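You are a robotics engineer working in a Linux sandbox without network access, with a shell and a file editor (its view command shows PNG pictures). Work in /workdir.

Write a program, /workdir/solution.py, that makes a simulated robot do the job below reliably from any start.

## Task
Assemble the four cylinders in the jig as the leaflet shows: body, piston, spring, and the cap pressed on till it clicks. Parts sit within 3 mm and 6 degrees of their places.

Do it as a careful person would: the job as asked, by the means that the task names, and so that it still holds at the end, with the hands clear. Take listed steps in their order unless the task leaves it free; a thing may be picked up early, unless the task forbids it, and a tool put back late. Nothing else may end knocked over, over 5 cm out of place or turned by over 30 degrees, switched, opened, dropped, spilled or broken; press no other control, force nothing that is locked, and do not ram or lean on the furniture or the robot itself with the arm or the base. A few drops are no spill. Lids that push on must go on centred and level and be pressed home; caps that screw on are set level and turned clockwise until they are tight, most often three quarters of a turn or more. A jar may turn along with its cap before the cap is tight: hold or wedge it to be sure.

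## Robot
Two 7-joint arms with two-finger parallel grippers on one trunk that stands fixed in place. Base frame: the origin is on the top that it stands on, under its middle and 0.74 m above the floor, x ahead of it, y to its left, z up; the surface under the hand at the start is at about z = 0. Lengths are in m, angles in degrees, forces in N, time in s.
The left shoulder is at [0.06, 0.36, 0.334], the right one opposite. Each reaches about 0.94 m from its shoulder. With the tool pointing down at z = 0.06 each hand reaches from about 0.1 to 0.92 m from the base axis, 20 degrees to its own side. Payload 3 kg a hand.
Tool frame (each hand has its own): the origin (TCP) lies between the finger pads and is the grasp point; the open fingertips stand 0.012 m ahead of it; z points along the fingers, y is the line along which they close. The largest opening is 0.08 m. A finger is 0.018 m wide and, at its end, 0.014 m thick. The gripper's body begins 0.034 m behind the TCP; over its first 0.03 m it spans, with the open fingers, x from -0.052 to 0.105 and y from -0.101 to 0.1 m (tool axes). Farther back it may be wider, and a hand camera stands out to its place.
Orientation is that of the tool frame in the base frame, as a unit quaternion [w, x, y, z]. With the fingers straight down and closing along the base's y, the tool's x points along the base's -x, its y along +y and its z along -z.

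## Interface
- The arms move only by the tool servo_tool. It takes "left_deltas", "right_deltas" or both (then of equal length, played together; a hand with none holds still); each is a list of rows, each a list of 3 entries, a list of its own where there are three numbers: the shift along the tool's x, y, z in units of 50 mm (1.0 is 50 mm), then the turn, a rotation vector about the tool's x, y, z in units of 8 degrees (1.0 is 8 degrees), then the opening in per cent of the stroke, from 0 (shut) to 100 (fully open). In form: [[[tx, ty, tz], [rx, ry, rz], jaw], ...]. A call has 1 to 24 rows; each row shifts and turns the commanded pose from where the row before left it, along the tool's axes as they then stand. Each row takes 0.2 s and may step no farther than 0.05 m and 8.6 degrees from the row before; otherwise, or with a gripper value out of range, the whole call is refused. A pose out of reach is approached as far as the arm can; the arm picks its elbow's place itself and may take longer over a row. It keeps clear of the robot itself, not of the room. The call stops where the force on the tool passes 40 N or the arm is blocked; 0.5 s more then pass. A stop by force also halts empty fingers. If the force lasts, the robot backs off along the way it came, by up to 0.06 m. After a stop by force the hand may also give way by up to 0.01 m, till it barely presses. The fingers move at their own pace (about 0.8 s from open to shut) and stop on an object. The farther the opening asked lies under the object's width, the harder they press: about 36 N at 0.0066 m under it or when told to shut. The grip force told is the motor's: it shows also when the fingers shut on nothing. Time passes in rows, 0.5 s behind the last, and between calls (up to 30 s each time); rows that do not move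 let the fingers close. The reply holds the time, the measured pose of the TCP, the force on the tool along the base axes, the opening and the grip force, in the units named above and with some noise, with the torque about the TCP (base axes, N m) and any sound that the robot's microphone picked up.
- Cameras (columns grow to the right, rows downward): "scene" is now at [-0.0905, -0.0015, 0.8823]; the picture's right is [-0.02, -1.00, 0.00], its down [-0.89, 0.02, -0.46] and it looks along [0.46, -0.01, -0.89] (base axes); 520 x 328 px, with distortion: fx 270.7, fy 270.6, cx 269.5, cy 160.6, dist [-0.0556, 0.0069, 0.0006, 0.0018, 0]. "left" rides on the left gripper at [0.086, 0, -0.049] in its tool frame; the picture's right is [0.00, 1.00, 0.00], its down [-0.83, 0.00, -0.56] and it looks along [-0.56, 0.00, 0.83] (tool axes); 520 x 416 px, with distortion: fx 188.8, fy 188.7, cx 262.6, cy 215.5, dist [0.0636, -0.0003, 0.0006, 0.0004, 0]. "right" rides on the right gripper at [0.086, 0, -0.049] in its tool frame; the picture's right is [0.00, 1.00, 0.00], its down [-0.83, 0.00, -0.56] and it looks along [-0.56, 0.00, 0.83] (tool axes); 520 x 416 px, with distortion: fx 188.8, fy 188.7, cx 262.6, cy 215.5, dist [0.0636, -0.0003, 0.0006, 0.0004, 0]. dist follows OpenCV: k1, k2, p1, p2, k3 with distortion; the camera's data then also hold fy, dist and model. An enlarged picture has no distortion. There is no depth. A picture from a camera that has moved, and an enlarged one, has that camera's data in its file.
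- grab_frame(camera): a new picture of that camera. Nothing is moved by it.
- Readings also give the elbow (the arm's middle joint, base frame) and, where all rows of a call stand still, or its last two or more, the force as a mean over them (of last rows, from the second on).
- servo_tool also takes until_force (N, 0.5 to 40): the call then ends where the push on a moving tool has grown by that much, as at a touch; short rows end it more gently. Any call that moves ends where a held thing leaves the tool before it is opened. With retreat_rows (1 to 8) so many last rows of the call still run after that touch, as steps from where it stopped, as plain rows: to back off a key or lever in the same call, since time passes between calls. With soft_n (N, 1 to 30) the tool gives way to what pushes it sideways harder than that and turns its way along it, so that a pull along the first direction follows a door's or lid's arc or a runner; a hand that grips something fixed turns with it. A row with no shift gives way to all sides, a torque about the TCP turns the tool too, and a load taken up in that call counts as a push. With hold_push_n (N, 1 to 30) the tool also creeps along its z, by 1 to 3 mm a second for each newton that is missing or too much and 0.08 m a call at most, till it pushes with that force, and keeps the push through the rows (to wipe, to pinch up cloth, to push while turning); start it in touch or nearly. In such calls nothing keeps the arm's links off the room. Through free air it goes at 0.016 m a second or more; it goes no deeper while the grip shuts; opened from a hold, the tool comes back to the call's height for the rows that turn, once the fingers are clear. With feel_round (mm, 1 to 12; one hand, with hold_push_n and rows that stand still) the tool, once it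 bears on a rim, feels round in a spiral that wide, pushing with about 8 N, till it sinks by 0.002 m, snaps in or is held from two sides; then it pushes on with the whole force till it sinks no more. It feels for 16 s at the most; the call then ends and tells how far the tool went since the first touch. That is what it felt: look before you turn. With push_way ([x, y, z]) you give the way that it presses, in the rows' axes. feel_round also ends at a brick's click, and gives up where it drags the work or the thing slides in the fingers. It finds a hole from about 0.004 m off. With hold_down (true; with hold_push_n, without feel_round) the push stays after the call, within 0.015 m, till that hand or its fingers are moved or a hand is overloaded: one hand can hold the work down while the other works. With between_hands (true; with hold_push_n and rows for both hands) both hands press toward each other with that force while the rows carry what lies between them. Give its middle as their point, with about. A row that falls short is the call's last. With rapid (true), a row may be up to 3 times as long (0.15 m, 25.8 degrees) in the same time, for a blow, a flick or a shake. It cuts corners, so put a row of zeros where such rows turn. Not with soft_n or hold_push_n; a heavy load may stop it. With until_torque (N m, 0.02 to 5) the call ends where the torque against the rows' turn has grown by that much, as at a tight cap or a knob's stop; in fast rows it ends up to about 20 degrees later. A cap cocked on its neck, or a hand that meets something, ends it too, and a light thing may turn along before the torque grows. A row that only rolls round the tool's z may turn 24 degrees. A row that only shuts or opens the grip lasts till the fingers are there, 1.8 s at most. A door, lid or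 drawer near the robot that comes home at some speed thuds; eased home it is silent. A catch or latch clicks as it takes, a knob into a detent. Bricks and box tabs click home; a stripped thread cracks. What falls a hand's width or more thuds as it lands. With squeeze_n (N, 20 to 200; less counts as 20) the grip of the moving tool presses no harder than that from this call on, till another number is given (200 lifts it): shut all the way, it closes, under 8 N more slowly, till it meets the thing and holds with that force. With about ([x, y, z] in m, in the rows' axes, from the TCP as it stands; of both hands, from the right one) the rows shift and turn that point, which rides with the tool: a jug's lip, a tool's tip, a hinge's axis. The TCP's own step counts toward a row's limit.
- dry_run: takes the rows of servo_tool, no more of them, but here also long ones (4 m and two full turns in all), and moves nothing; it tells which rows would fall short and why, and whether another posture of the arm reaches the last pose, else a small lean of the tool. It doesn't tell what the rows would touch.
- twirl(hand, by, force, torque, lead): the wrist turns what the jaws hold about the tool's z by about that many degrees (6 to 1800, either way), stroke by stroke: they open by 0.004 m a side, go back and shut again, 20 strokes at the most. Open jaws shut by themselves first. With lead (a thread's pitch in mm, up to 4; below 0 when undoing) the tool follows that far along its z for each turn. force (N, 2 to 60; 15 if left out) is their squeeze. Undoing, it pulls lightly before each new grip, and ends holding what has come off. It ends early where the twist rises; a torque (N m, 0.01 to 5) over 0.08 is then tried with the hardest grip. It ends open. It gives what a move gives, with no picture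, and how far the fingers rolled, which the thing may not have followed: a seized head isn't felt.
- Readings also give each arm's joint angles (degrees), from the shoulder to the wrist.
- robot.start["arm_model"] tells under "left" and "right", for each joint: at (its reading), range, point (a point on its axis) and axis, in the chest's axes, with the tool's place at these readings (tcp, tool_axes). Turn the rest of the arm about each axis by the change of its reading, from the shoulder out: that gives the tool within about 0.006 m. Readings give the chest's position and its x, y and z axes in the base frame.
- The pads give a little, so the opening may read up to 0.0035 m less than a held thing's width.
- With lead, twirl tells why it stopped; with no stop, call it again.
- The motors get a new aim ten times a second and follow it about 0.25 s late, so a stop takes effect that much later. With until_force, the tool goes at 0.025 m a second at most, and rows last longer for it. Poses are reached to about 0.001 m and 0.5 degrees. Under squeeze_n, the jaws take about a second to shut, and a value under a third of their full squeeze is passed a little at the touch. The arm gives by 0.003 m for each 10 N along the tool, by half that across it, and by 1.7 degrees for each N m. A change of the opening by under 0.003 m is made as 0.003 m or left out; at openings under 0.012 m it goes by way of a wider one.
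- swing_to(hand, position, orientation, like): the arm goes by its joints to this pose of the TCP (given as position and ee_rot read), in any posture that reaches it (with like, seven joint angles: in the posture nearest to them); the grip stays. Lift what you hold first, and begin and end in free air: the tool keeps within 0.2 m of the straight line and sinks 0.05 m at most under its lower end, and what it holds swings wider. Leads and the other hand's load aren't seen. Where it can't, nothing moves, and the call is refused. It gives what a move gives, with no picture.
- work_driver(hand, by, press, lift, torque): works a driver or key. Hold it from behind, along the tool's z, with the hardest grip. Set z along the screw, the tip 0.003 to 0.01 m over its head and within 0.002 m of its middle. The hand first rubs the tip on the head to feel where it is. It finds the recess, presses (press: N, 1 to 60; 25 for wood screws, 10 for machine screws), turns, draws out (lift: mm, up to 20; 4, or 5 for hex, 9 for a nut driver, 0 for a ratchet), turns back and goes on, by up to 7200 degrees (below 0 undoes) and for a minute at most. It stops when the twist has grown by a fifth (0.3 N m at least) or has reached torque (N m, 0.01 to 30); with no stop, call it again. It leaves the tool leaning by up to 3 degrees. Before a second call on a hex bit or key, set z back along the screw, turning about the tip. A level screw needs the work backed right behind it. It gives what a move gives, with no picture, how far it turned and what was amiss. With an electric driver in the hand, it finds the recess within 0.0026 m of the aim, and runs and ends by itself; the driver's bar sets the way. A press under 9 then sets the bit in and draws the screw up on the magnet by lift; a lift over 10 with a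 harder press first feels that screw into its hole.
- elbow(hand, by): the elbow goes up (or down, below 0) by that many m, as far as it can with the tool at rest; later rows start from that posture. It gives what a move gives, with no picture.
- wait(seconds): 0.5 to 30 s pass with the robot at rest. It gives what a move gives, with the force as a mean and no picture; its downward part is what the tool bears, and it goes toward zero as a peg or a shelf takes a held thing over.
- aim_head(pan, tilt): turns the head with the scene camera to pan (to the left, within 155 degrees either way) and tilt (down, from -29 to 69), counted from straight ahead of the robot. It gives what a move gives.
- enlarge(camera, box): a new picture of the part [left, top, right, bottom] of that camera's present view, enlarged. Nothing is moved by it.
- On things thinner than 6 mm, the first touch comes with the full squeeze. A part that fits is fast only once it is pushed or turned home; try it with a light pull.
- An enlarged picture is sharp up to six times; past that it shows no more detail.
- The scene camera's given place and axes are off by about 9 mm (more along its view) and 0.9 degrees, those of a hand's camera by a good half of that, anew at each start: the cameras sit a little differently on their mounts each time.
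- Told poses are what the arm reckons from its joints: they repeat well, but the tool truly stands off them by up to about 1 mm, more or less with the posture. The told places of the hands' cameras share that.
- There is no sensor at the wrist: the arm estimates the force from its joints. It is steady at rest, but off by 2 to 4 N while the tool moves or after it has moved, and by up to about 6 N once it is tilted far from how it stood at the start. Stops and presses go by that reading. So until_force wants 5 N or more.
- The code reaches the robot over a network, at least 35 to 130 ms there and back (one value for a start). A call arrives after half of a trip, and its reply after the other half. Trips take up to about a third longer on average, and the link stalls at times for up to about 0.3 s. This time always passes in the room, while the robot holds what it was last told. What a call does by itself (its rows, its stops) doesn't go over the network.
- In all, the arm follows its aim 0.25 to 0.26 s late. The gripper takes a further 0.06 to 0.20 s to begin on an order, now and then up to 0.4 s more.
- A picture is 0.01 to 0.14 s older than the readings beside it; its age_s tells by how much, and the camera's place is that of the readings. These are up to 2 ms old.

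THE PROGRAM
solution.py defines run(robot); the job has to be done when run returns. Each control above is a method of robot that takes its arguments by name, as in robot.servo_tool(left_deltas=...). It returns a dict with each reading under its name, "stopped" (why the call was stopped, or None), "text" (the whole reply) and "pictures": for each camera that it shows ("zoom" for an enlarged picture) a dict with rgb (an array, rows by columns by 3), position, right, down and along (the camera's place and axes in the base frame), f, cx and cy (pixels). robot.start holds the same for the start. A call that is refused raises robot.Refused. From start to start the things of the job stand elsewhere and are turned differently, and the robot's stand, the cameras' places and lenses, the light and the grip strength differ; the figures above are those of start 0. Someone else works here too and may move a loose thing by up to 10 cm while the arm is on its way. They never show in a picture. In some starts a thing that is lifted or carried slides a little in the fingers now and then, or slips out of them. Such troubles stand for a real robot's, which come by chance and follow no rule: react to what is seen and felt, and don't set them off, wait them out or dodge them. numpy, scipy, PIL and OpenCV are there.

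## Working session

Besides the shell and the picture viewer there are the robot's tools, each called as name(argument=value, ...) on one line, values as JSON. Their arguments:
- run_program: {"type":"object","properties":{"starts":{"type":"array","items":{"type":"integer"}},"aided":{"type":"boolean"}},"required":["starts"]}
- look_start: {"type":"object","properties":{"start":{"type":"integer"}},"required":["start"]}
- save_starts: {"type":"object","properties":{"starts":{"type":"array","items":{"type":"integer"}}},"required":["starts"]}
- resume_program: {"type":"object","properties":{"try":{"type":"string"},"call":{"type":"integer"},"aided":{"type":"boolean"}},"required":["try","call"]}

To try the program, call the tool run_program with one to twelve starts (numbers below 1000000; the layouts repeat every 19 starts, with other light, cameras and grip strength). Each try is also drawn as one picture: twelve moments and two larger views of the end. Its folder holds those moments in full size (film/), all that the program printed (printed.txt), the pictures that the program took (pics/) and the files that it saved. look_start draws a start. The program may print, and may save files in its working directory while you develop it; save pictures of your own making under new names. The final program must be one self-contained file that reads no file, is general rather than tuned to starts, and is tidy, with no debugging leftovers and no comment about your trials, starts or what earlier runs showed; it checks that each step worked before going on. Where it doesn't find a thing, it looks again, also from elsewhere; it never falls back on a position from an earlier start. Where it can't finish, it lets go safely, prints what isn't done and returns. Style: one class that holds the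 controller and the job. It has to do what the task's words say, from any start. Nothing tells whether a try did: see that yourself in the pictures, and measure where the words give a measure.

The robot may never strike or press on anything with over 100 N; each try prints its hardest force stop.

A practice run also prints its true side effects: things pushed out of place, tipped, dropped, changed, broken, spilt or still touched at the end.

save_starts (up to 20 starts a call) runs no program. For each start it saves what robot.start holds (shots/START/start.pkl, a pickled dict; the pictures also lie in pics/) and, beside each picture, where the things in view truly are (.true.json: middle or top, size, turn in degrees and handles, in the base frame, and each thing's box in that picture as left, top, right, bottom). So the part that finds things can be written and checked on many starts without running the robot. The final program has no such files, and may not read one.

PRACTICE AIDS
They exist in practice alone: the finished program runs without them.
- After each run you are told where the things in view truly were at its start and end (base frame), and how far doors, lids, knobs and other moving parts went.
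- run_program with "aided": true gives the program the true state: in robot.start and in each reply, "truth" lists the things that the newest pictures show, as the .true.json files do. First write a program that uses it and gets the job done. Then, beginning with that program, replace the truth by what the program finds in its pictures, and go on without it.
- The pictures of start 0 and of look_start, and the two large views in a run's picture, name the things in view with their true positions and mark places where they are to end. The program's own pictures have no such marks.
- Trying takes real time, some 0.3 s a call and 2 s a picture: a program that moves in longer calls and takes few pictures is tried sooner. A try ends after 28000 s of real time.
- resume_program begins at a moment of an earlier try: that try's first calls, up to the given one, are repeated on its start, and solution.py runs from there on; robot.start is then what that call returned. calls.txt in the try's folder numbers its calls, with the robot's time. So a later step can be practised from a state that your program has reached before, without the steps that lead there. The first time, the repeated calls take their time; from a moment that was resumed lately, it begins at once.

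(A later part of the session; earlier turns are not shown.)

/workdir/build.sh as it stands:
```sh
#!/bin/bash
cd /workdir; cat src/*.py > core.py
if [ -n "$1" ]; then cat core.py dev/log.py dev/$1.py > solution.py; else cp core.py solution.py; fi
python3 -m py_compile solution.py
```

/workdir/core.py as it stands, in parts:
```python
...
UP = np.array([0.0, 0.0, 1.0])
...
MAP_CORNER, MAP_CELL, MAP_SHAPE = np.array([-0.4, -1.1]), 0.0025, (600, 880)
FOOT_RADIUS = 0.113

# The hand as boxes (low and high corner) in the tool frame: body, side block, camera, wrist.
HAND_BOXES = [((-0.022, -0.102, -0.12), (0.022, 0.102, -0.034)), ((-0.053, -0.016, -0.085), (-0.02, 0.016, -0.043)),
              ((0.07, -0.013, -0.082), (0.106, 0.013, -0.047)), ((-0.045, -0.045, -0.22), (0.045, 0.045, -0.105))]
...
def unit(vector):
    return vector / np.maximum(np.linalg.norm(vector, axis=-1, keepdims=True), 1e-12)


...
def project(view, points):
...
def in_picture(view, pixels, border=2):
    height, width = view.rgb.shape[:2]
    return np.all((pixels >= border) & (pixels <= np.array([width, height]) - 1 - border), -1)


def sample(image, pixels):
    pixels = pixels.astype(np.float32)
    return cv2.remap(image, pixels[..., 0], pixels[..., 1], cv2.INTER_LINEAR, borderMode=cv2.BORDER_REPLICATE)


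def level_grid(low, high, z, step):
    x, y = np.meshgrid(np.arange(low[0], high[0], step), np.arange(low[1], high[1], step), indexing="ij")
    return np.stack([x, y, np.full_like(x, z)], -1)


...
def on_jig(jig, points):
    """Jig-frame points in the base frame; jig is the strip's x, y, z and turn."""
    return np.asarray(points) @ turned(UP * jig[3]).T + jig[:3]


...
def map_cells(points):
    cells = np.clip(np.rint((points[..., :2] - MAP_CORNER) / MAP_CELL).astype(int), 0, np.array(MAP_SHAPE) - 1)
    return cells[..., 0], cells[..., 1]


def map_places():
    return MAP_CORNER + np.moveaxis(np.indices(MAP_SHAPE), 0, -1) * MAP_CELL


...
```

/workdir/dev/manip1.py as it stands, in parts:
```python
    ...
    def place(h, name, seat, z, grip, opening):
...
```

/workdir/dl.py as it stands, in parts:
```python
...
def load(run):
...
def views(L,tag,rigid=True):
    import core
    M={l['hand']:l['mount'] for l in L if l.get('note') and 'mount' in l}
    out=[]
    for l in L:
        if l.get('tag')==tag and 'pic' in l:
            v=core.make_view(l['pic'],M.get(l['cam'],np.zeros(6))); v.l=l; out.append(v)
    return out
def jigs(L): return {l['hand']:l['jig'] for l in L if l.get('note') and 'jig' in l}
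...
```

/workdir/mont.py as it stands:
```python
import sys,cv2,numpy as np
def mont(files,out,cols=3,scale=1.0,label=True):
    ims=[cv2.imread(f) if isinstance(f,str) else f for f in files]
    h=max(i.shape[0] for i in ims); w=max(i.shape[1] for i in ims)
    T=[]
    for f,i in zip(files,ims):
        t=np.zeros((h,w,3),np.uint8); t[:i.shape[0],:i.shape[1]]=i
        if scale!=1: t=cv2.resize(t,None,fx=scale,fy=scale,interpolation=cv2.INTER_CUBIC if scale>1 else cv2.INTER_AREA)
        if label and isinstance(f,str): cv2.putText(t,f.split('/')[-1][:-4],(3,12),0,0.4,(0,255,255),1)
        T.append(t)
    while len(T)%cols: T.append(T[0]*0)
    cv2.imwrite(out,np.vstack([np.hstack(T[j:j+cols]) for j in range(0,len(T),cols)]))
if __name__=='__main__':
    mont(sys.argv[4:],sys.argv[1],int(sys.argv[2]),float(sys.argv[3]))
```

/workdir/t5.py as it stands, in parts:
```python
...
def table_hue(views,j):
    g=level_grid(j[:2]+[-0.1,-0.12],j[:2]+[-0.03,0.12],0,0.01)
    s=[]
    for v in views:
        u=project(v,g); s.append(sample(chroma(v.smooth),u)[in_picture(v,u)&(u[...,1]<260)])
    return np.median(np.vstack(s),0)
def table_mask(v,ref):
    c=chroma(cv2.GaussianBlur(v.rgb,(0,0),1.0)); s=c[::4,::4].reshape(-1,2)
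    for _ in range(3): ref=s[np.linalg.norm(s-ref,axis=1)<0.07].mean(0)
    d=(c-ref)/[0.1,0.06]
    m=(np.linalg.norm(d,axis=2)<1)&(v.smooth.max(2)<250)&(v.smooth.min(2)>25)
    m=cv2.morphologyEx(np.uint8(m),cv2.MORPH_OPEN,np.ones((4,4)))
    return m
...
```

View /workdir/v/a.png

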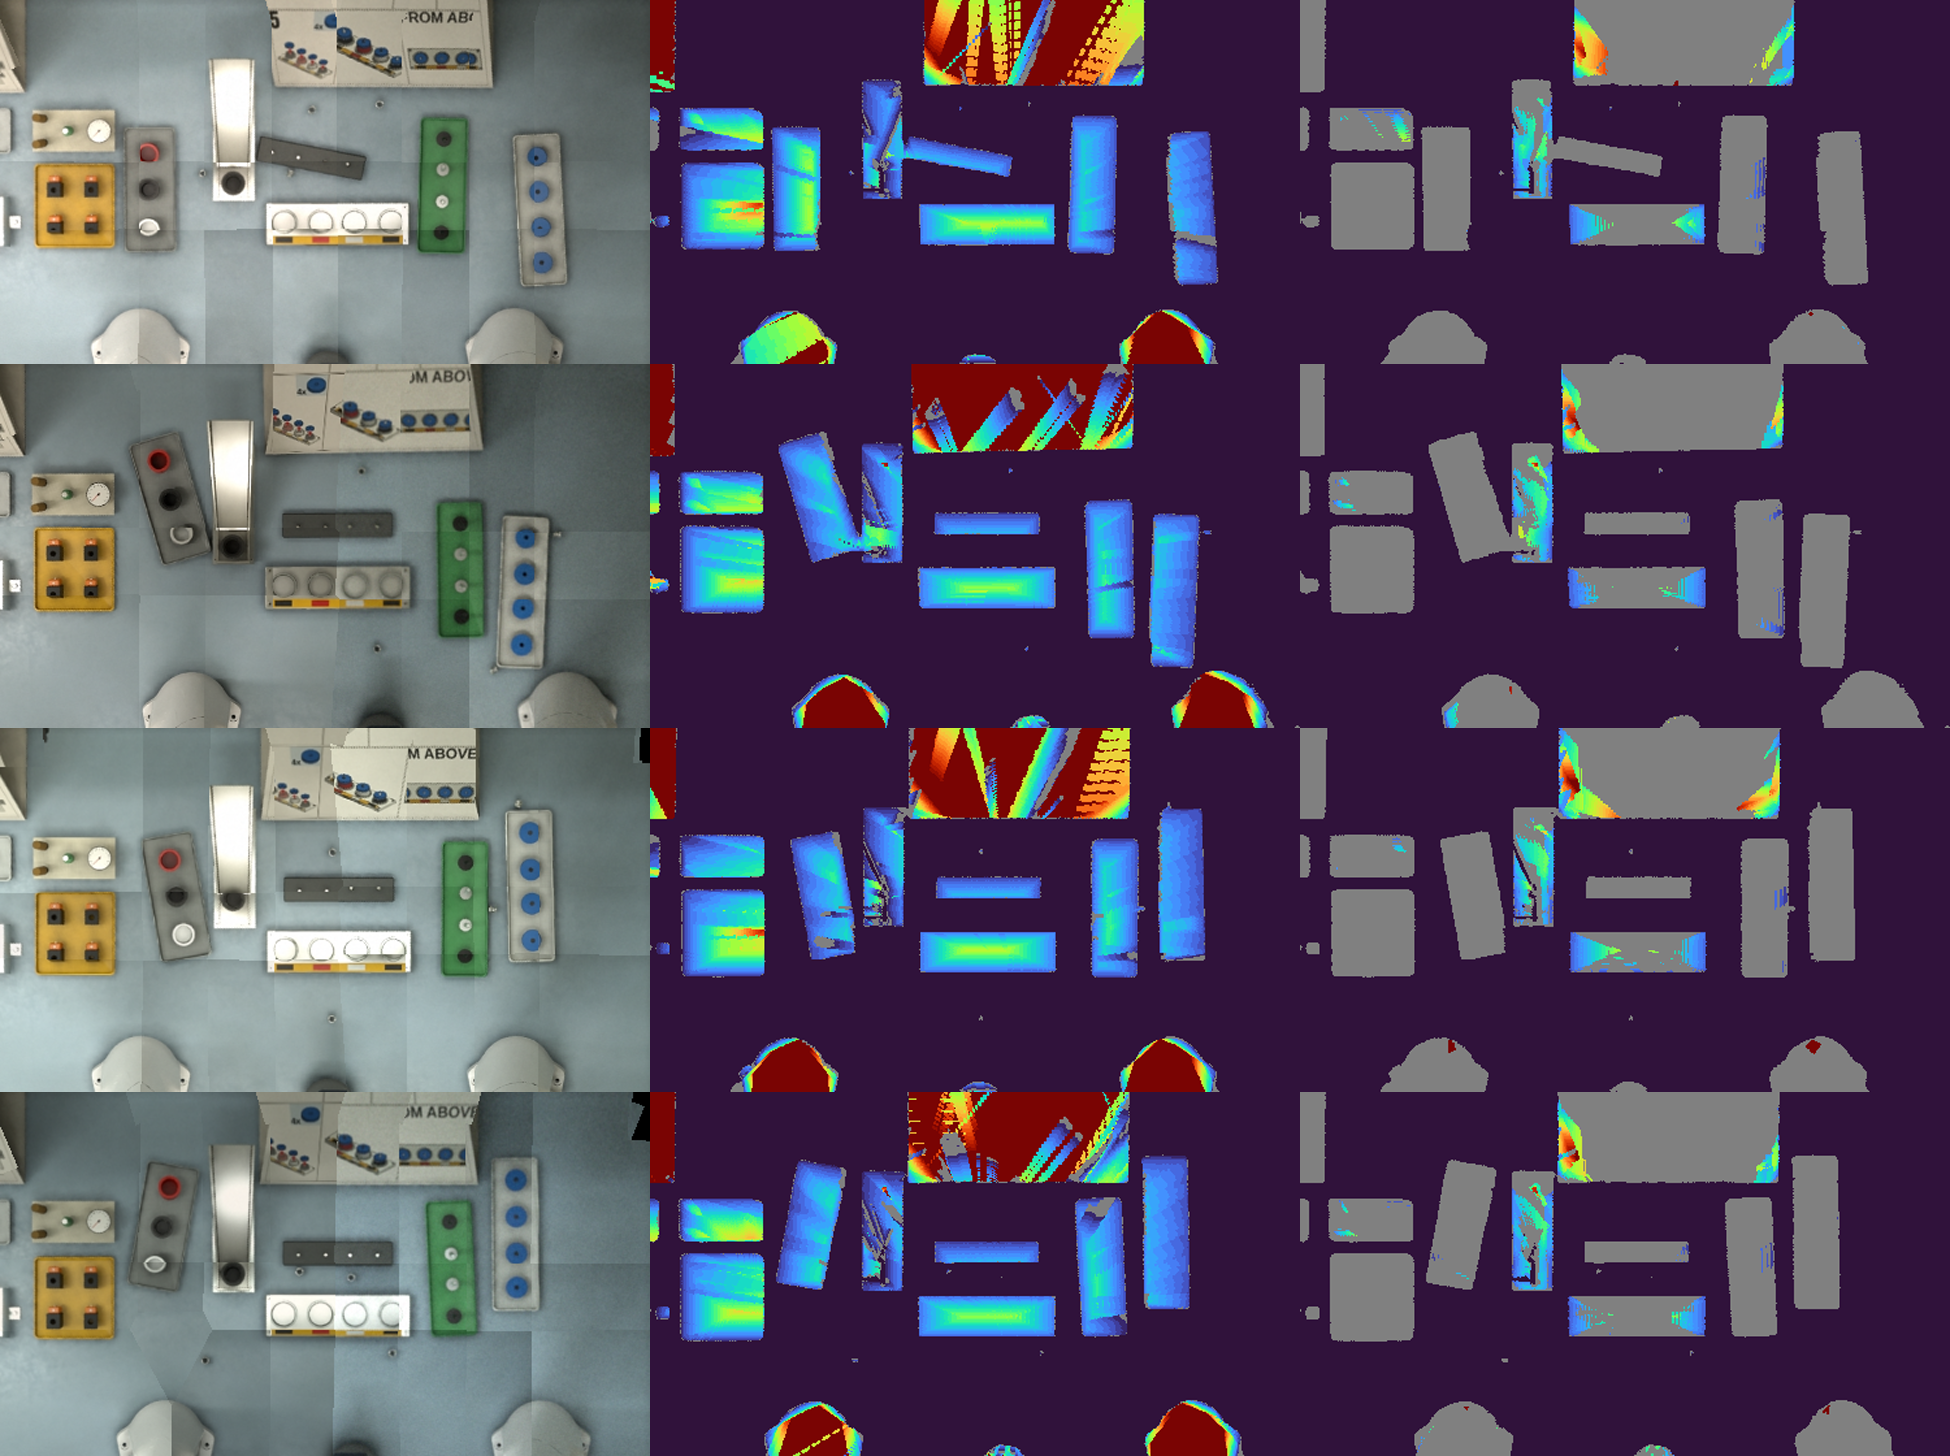

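```bash
cd /workdir; cat > t8.py <<'E'
from dl import *
from core import *
from mont import mont
import sys,time,warnings
warnings.simplefilter('ignore')
exec(open('t5.py').read().split('ims=[]')[0])
ims=[]
for s in sys.argv[1:]:
    L=load('cache/s'+s); V=views(L,'survey'); j=jigs(L)['left']
    t=time.time()
    ref={h:table_hue([v for v in V if v.l['cam']==h],j) for h in jigs(L)}
    P=np.dstack([map_places(),np.zeros(MAP_SHAPE)])
    M=[];OK=[]
    for v in V:
        u=project(v,P); ok=in_picture(v,u)&((P-v.place)@v.axes[:,2]>0.05)
        M.append((sample(np.float32(table_mask(v,ref[v.l['cam']])),u)>0.5)&ok)
        OK.append(ok&((u[...,1]<262)|((abs(u[...,0]-262)<62)&(u[...,1]<375))))
    best=np.full(MAP_SHAPE,9.);col=np.zeros(MAP_SHAPE+(3,))
    for v,ok in list(zip(V,OK))[:24]:
        d=np.linalg.norm(P[...,:2]-v.place[:2],axis=-1); w=ok&(d<best); best[w]=d[w]; col[w]=sample(v.rgb,project(v,P))[w]
    table=np.sum(M,0)>=3
    cov=~table
    depth=ndimage.distance_transform_edt(cov)*MAP_CELL
    edge=cov&(depth<1.5*MAP_CELL)
    B=P[edge]; g=np.stack(np.gradient(ndimage.gaussian_filter(table*1.0,2)),-1); N=unit(g[edge])
    Hs=[]
    steps=np.arange(1,80)*MAP_CELL
    for v,m,ok in zip(V,M,OK):
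        away=B[:,:2]-v.place[:2]; d=np.linalg.norm(away,axis=1); away=unit(away)
        c=map_cells(B[:,None,:2]+away[:,None]*steps[None,:,None])
        vis=m[c]; first=np.argmax(vis,1); Ln=steps[first]-MAP_CELL
        upto=np.arange(len(steps))[None]<=first[:,None]
        good=vis.any(1)&(d>0.4*v.place[2])&(d<1.6*v.place[2])&(np.sum(away*N,1)>0.5)&(ok[c]|~upto).all(1)&((cov[c]&upto).sum(1)<3)
        Hs.append(np.where(good,v.place[2]*Ln/(d+Ln),np.nan))
    Hs=np.array(Hs); n=np.isfinite(Hs).sum(0); h=np.nanpercentile(Hs,75,axis=0)
    E=np.full(MAP_SHAPE,np.nan); E[edge]=np.where(n>=1,h,np.nan)
    known=np.isfinite(E)
    idx=ndimage.distance_transform_edt(~known,return_indices=True)[1]
    F=E[tuple(idx)]; F=ndimage.median_filter(F,7)*cov
    print(time.time()-t)
    def show(H):
        im=cv2.applyColorMap(np.uint8(np.clip(np.nan_to_num(H)/0.16,0,1)*255),cv2.COLORMAP_TURBO); im[np.isnan(H)]=128; return im
    for im in (np.uint8(col[...,::-1]),show(E),show(F)):
        im=im[170:450,:][::-1,::-1]
        ims.append(im[:,int((1.1-j[1]-0.65)/MAP_CELL):int((1.1-j[1]+0.6)/MAP_CELL)].copy())
    for x in np.arange(0.34,0.62,0.03): print(np.round(F[map_cells(np.array([[x,j[1]+0.2+d] for d in (-0.03,0,0.03)]))]*1e3),end='')
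    print()
mont(ims,'v/a.png',3,1.3)
E
python3 t8.py 0 1 5 14
```

```text
2.2274420261383057
[0. 0. 0.][28.  0. 28.][29.  0. 30.][45.  2. 44.][58. 60. 60.][76. 80. 74.][68. 67. 64.][ 0. 12. 11.][0. 0. 0.][0. 0. 0.]
2.1177446842193604
[0. 0. 0.][29. 32. 30.][25. 25. 21.][41. 41.  5.][59. 59.  0.][76. 71.  0.][91. 89.  6.][ 0. 29. 84.][0. 0. 0.][0. 0. 0.]
2.0905954837799072
[0. 0. 0.][22.  0. 20.][26.  0. 17.][40.  0. 34.][57. 55. 50.][72. 67.  0.][89. 87. 62.][ 0. 10. 97.][0. 0. 0.][0. 0. 0.]
2.0753188133239746
[0. 0. 0.][29.  0. 30.][25.  0. 25.][43.  0. 42.][58. 56. 53.][76. 72. 63.][92. 88.  3.][  3.  10. 104.][0. 0. 0.][0. 0. 0.]
```

View /workdir/v/a.png

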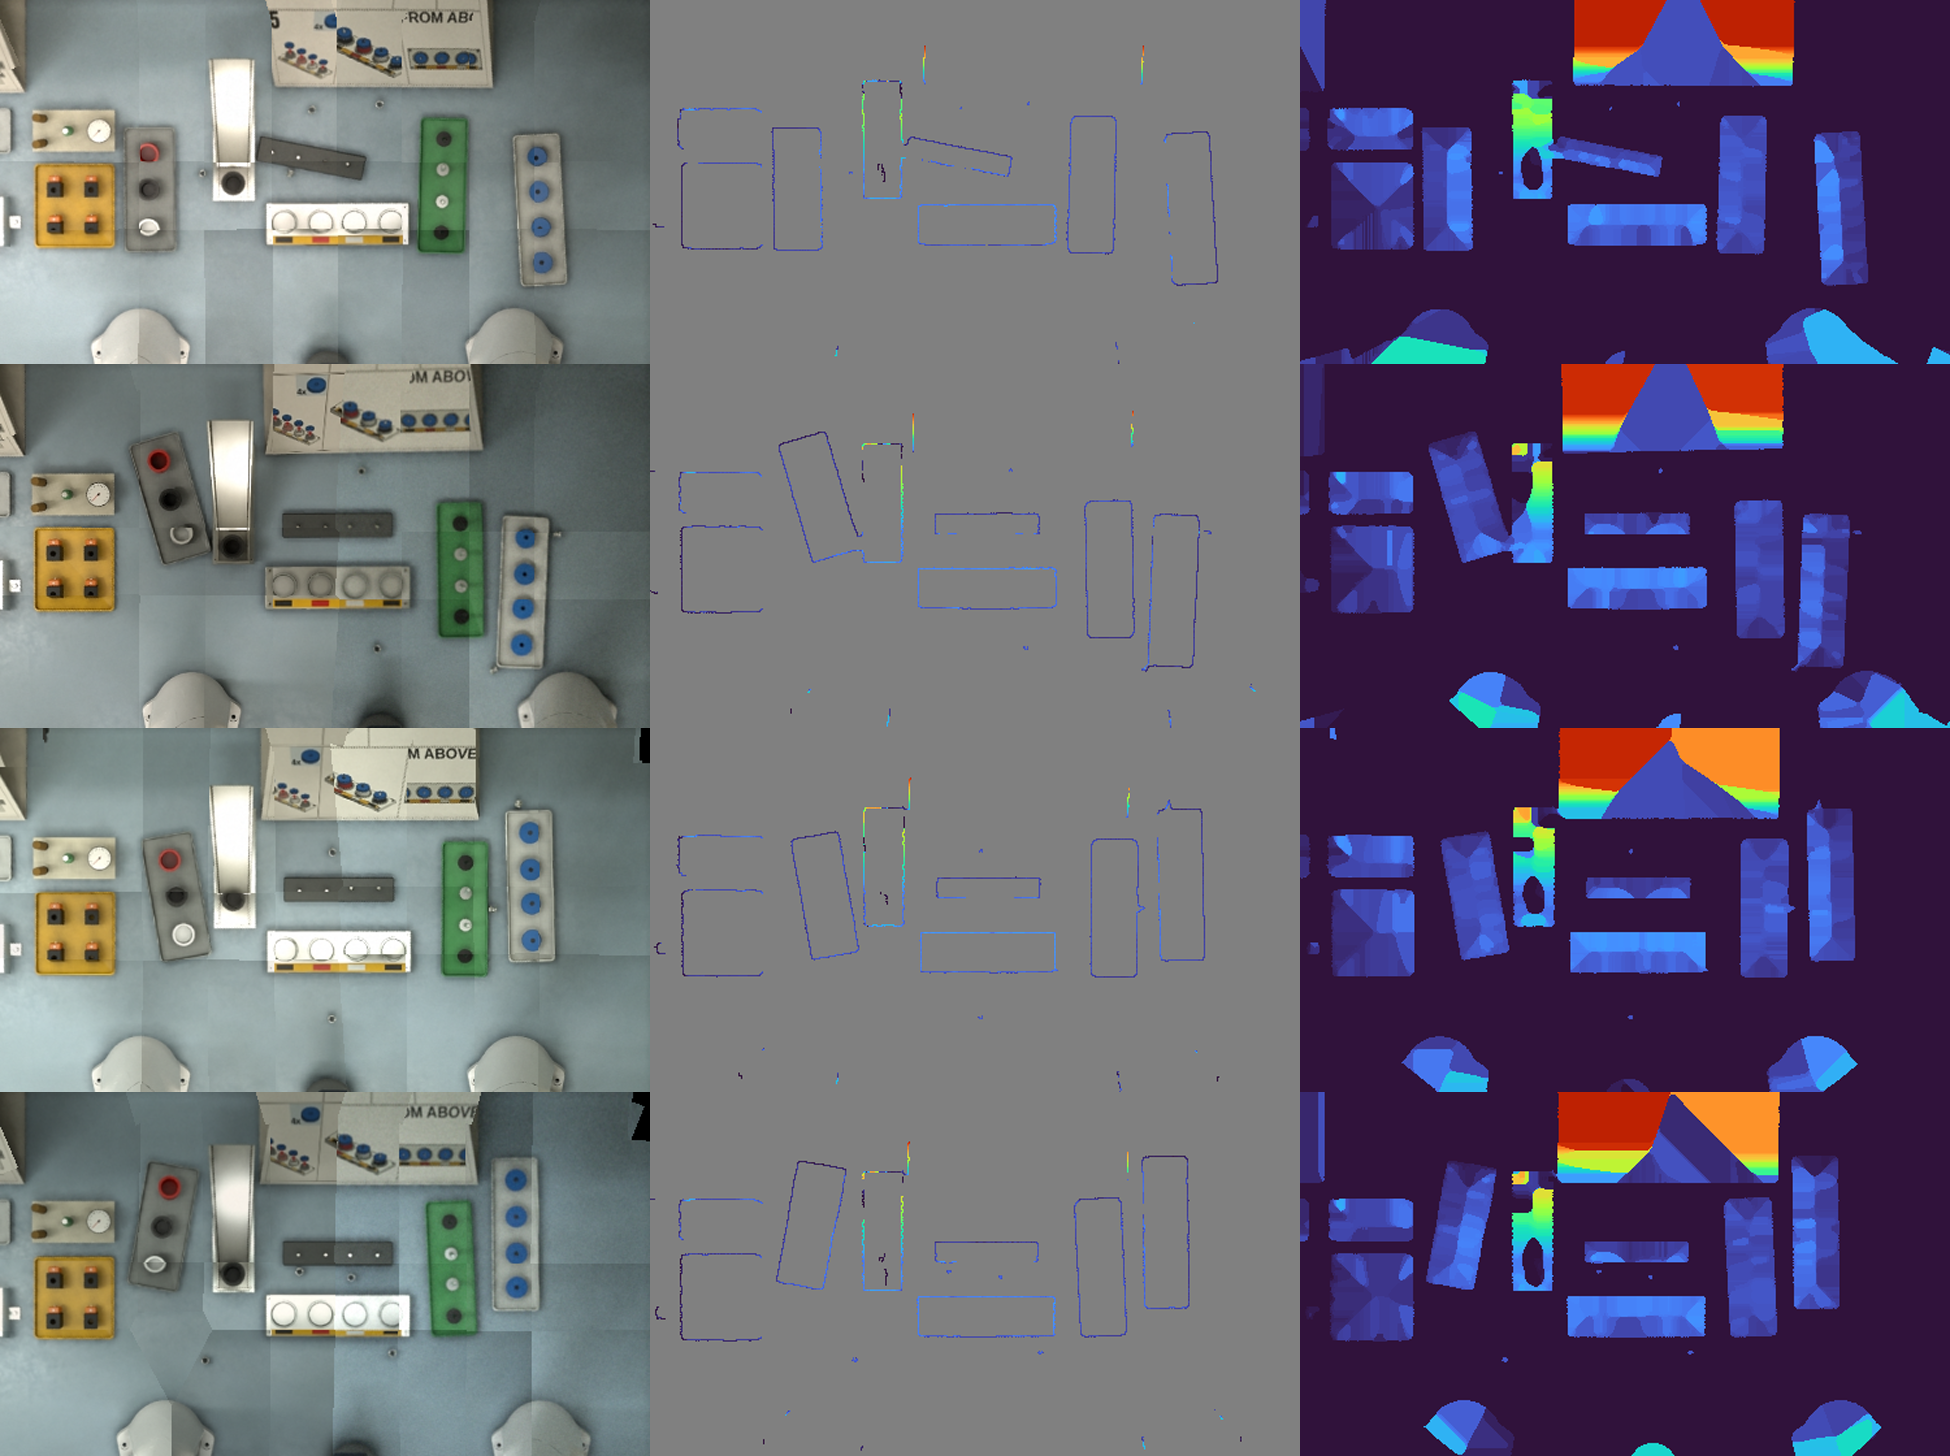

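```bash
cd /workdir; cat > src/12_map.py <<'E'


def hue(rgb):
    red, green, blue = np.moveaxis(np.log(rgb + 6), -1, 0)
    return np.stack([blue - red, green - (red + blue) / 2], -1)


def beside_hand(view, pixels):
    """Which pixels of a hand camera's whole picture the open hand leaves free."""
    column, row = np.moveaxis((pixels - view.centre) / view.focal, -1, 0)
    return in_picture(view, pixels) & ((row < 0.25) | ((abs(column) < 0.33) & (row < 0.84)))


def bench_hue(views, jig):
    """The hue of the bare bench, taken in front of the jig."""
    grid = on_jig(jig, level_grid((-0.1, -0.12), (-0.03, 0.12), -jig[2], 0.01))
    hues = [sample(hue(view.smooth), project(view, grid))[beside_hand(view, project(view, grid))] for view in views]
    return np.median(np.vstack(hues), 0)


def bare_cells(view, usual):
    """The map's cells that a view shows as bare bench, and those that it covers at all."""
    hues = hue(cv2.GaussianBlur(view.rgb, (0, 0), 1.0))
    for _ in range(3):
        alike = hues[np.linalg.norm(hues - usual, axis=2) < 0.07]
        usual = alike.mean(0) if len(alike) else usual
    bare = np.linalg.norm((hues - usual) / [0.1, 0.06], axis=2) < 1
    bare &= (view.smooth.max(2) < 250) & (view.smooth.min(2) > 25)
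    bare = cv2.morphologyEx(np.float32(bare), cv2.MORPH_OPEN, np.ones((3, 3)))
    pixels = project(view, map_places())
    return (sample(bare, pixels) > 0.5) & in_picture(view, pixels), beside_hand(view, pixels)


def edge_heights(views, cells, covered, edge, outward):
    """How high things stand along their outlines, by how much of the bench they hide from each view."""
    steps = np.arange(1, 80) * MAP_CELL
    heights = np.zeros((len(views), len(edge)))
    for height, view, (bare, shown) in zip(heights, views, cells):
        away = (edge - view.place) * [1, 1, 0]
        distance = np.linalg.norm(away, axis=1)
        line = map_cells(edge[:, None] + unit(away)[:, None] * steps[:, None])
        first = np.argmax(bare[line], 1)
        hidden = np.arange(len(steps)) <= first[:, None]
        telling = (abs(distance / view.place[2] - 1) < 0.6) & (np.sum(unit(away)[:, :2] * outward, 1) > 0.5)
        telling &= (shown[line] | ~hidden).all(1) & ((covered[line] & hidden).sum(1) < 3)
        height[:] = telling * view.place[2] * first * MAP_CELL / (distance + steps[first])
    return np.sort(heights, 0)[-2]


def survey_heights(views, hues):
    """The heights of what stands on the bench, and where it is covered at all."""
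    cells = [bare_cells(view, usual) for view, usual in zip(views, hues)]
    covered = np.sum([bare for bare, _ in cells], 0) < 3
    depth = ndimage.distance_transform_edt(covered) * MAP_CELL
    heights = np.where(depth > 0.0075, TRAY_FLOOR, TRAY_RIM) * covered
    outline = covered & (depth < 1.5 * MAP_CELL)
    edge = map_places()[outline]
    outward = -unit(np.stack(np.gradient(ndimage.gaussian_filter(covered * 1.0, 3)), -1)[outline])
    tall = np.zeros(MAP_SHAPE)
    line = map_cells(edge[:, None, :2] - outward[:, None] * np.arange(0, 0.07, MAP_CELL / 2)[:, None])
    np.maximum.at(tall, line, edge_heights(views, cells, covered, edge, outward)[:, None] * np.cumprod(covered[line], 1))
    tall = ndimage.grey_closing(ndimage.median_filter(tall, 3), 11)
    blocks = ndimage.maximum_filter(ndimage.minimum_filter(covered, 88), 98)
    heights = np.maximum.reduce([heights, np.where(tall > 0.035, 1.15 * tall, 0), blocks * np.minimum(3 * depth, TALLEST)])
    return heights * covered, covered


def fenced(heights, jig):
    """Heights with the station's sides and the head's post as walls; the robot's own stand is left free."""
    x, y, _ = np.moveaxis(map_places(), -1, 0)
    heights = np.where((x < 0.05) | (np.hypot(x - 0.06, abs(y) - 0.36) < FOOT_RADIUS + 0.01), 0, heights)
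    walls = (abs(y - jig[1]) > STATION_HALF_WIDTH) & (abs(y) > 0.525) | (np.hypot(x + 0.04, y) < 0.07)
    return np.where(walls, 2.0, heights)
E
python3 - <<'E'
import re
s=open('src/10_geom.py').read()
s=s.replace('''    return MAP_CORNER + np.moveaxis(np.indices(MAP_SHAPE), 0, -1) * MAP_CELL
''','''    return np.dstack([MAP_CORNER + np.moveaxis(np.indices(MAP_SHAPE), 0, -1) * MAP_CELL, np.zeros(MAP_SHAPE)])
''')
open('src/10_geom.py','w').write(s)
s=open('src/00_head.py').read()
s=s.replace('''FOOT_RADIUS = 0.113
''','''FOOT_RADIUS = 0.113
STATION_HALF_WIDTH = 0.6
TRAY_FLOOR, TRAY_RIM, TALLEST = 0.004, 0.011, 0.27
''')
open('src/00_head.py','w').write(s)
E
./build.sh; cat > t9.py <<'E'
from dl import *
from core import *
from mont import mont
import sys,time,pickle
ims=[]
for s in sys.argv[1:]:
    L=load('cache/s'+s); V=views(L,'survey'); J=jigs(L); j=J['left']
    t=time.time()
    ref={h:bench_hue([v for v in V if v.l['cam']==h],J[h]) for h in J}
    H,cov=survey_heights(V,[ref[v.l['cam']] for v in V]); H=fenced(H,j)
    T={}
    for l in L:
        for th in l.get('truth') or []: T[(th['name'],tuple(th['centre']))]=th
    pickle.dump((H,cov,J,list(T.values())),open(f'cache/map{s}.pkl','wb'))
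    im=cv2.applyColorMap(np.uint8(np.sqrt(np.clip(H/0.2,0,1))*255),cv2.COLORMAP_TURBO)
    for th in T.values():
        if 'return' in th['name']: cv2.circle(im,tuple(int(c) for c in map_cells(np.array(th['centre']))[::-1]),5,(255,255,255) if not th['tilt'] else (0,0,255),1)
    im=im[170:430,:][::-1,::-1]
    im=im[:,int((1.1-j[1]-0.62)/MAP_CELL):int((1.1-j[1]+0.62)/MAP_CELL)].copy(); cv2.putText(im,s,(230,250),0,0.6,(255,255,255),1); ims.append(im)
mont(ims,'v/a.png',4,1.0)
E
time python3 t9.py $(seq 0 18)
```

```text
real	0m55.295s
user	0m54.618s
sys	0m1.032s
```

View /workdir/v/a.png

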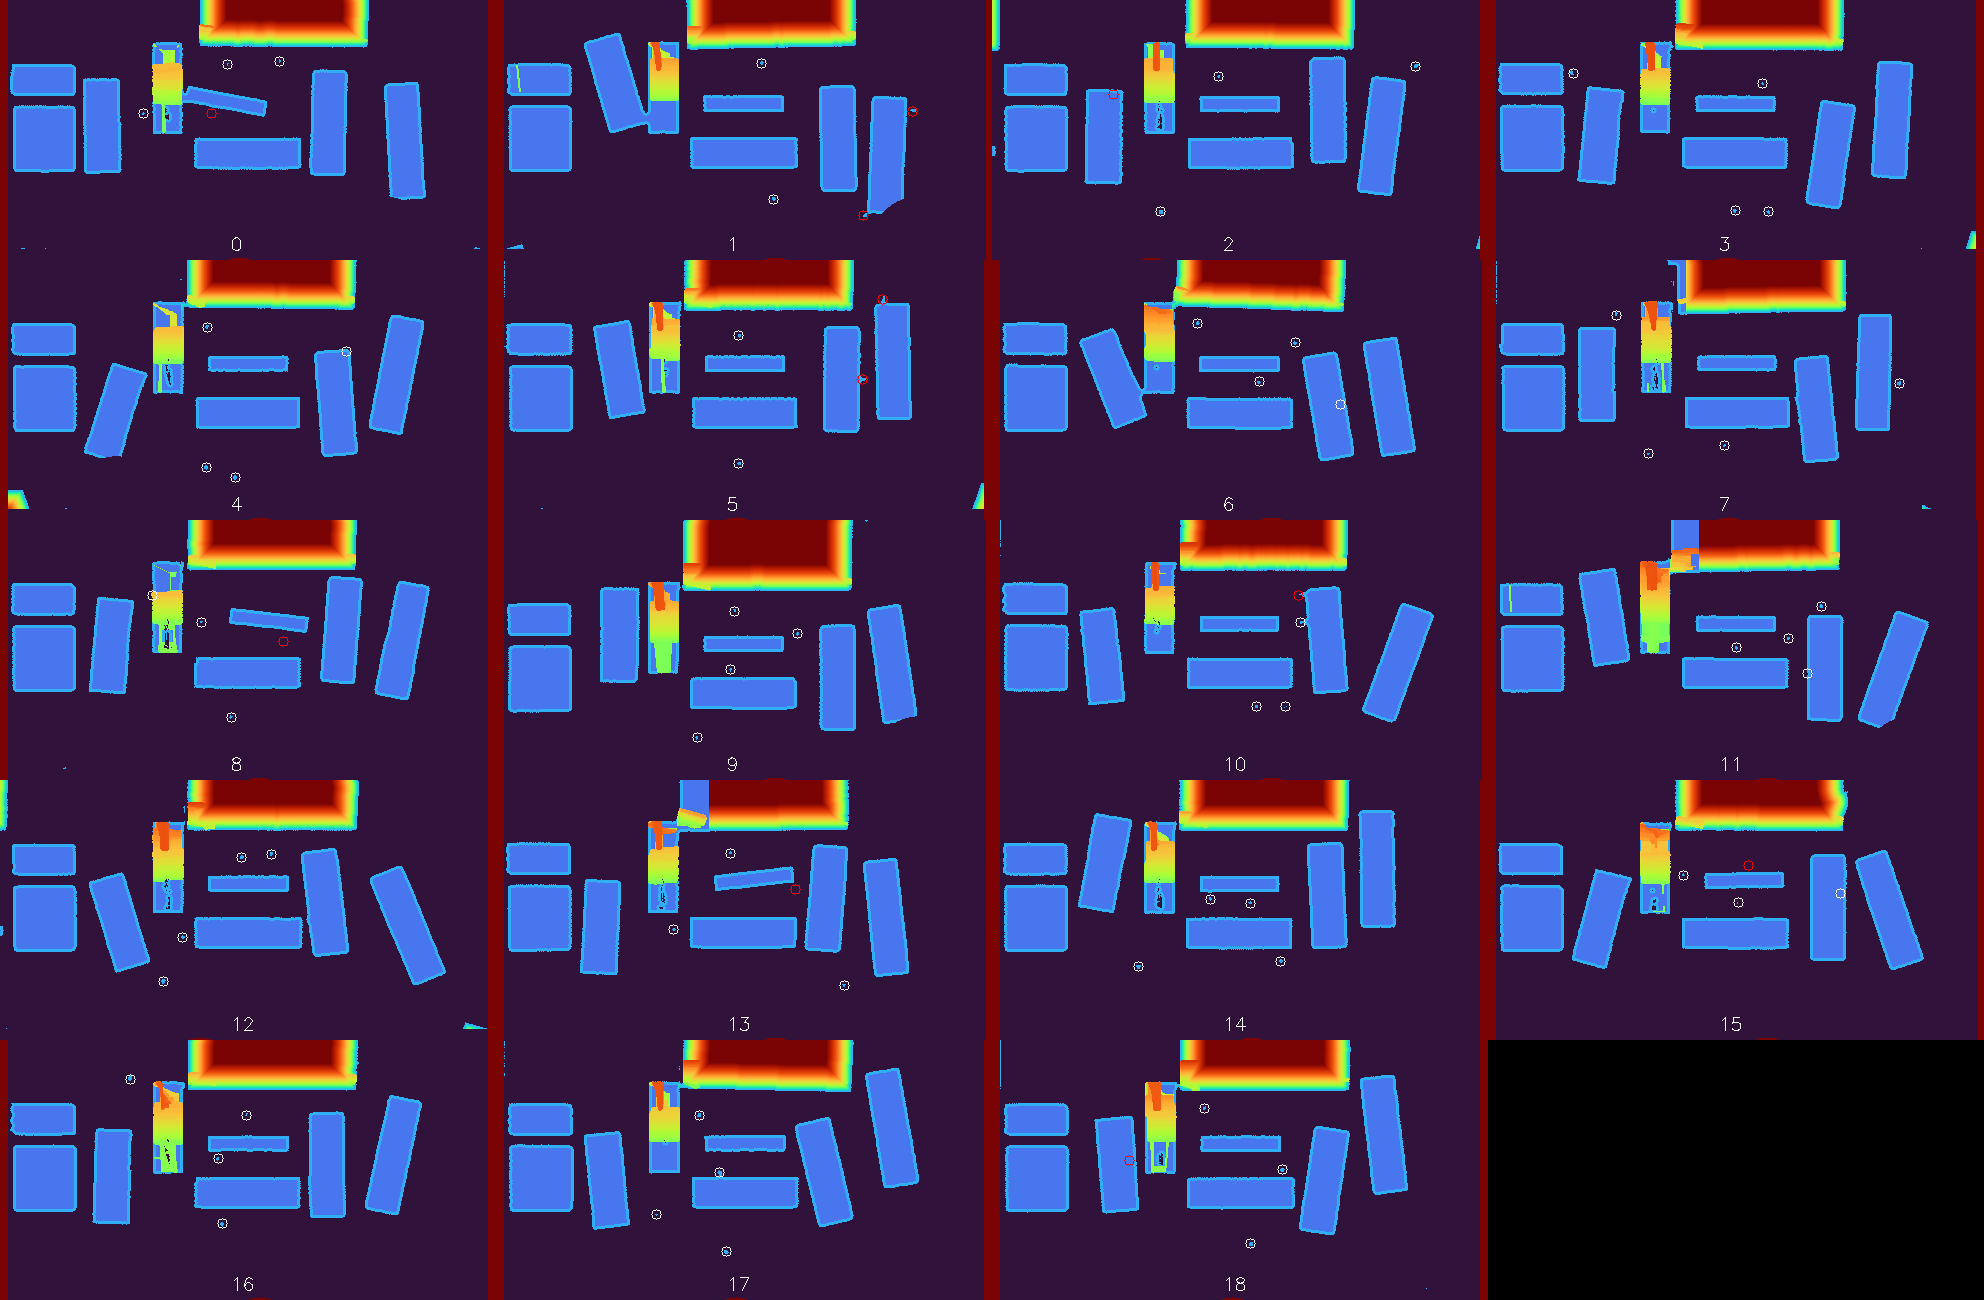

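```bash
cd /workdir; python3 - <<'E'
s=open('src/12_map.py').read()
a=s.index('def survey_heights'); b=s.index('def fenced')
s=s[:a]+'''def survey_heights(views, hues):
    """The heights of what stands on the bench: flat things as trays, tall ones roofed by a plane, wide ones as hills."""
    cells = [bare_cells(view, usual) for view, usual in zip(views, hues)]
    patches = ndimage.label(np.sum([bare for bare, _ in cells], 0) >= 3)[0]
    covered = (patches == 0) | (np.bincount(patches.ravel())[patches] < 400)
    depth = ndimage.distance_transform_edt(covered) * MAP_CELL
    heights = np.where(depth > 0.0075, TRAY_FLOOR, TRAY_RIM) * covered
    outline = covered & (depth < 1.5 * MAP_CELL)
    outward = -unit(np.stack(np.gradient(ndimage.gaussian_filter(covered * 1.0, 3)), -1)[outline])
    places, rims = map_places() + UP, np.zeros(MAP_SHAPE)
    rims[outline] = edge_heights(views, cells, covered, map_places()[outline], outward)
    cores, count = ndimage.label(depth > 0.027)
    distance, nearest = ndimage.distance_transform_edt(cores == 0, return_indices=True)
    things = cores[tuple(nearest)] * (covered & (distance * MAP_CELL < 0.04))
    for thing in range(1, count + 1):
        tall = (things == thing) & (rims > 0.045)
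        if tall.sum() >= 20:
            roof = least_squares(lambda plane: places[tall] @ plane - rims[tall], np.zeros(3), loss="cauchy", f_scale=0.005).x
            heights[things == thing] = np.clip(1.12 * places[things == thing] @ roof, 0.04, TALLEST)
    wide = ndimage.maximum_filter(ndimage.minimum_filter(covered, 88), 98)
    return np.maximum(heights, wide * np.minimum(3 * depth, TALLEST))


'''+s[b:]
open('src/12_map.py','w').write(s)
s=open('t9.py').read()
s=s.replace("H,cov=survey_heights(V,[ref[v.l['cam']] for v in V]); H","H=survey_heights(V,[ref[v.l['cam']] for v in V]); cov=H>0; H")
s=s.replace("    im=im[170:430","    print(s,np.round(H[map_cells(np.array([[x,j[1]+0.2+d] for x in j[0]+np.array([0.1,0.16,0.22,0.28]) for d in (-0.025,0.025)]))]*1e3),np.round(H[map_cells(np.array([[j[0]+x,j[1]-0.05] for x in (0.31,0.33,0.37)]))]*1e3))\n    im=im[170:430")
open('t9.py','w').write(s)
E
./build.sh; python3 t9.py $(seq 0 18)
```

```text
0 [ 40.  40.  46.  46.  76.  76. 106. 106.] [ 38.  98. 218.]
1 [ 40.  40.  44.  47.  77.  80. 110. 112.] [ 60. 120. 240.]
2 [ 40.  40.  40.  41.  74.  75. 108. 110.] [ 53. 112. 232.]
3 [ 40.  40.  43.  42.  79.  78. 115. 115.] [ 75. 135. 255.]
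4 [ 40.  40.  41.  44.  72.  75. 103. 106.] [ 53. 112. 232.]
5 [ 40.  40.  43.  50.  76.  83. 109. 116.] [ 76. 136. 255.]
6 [ 40.  40.  41.  40.  76.  75. 110. 109.] [ 68. 128. 248.]
7 [ 40.  40.  40.  40.  76.  73. 111. 109.] [ 98. 158. 270.]
8 [ 40.  40.  43.  41.  78.  76. 113. 111.] [ 75. 135. 255.]
9 [ 40.  40.  46.  52.  77.  84. 109. 115.] [ 81. 138. 257.]
10 [ 40.  40.  45.  47.  79.  81. 114. 116.] [ 75. 135. 255.]
11 [ 40.  40.  43.  40.  79.  71. 116. 108.] [ 82. 143. 262.]
12 [ 40.  40.  41.  42.  76.  76. 110. 111.] [270. 270. 270.]
13 [ 40.  40.  43.  42.  76.  75. 109. 108.] [ 82. 143. 262.]
14 [ 40.  40.  42.  40.  76.  74. 110. 108.] [ 82. 143. 262.]
15 [ 40.  40.  44.  40.  77.  74. 111. 108.] [ 68. 128. 248.]
16 [ 40.  40.  46.  45.  78.  77. 109. 108.] [ 75. 135. 255.]
17 [ 40.  40.  40.  40.  73.  76. 108. 111.] [ 75. 135. 255.]
18 [ 40.  40.  42.  41.  76.  75. 109. 109.] [ 82. 143. 262.]
```

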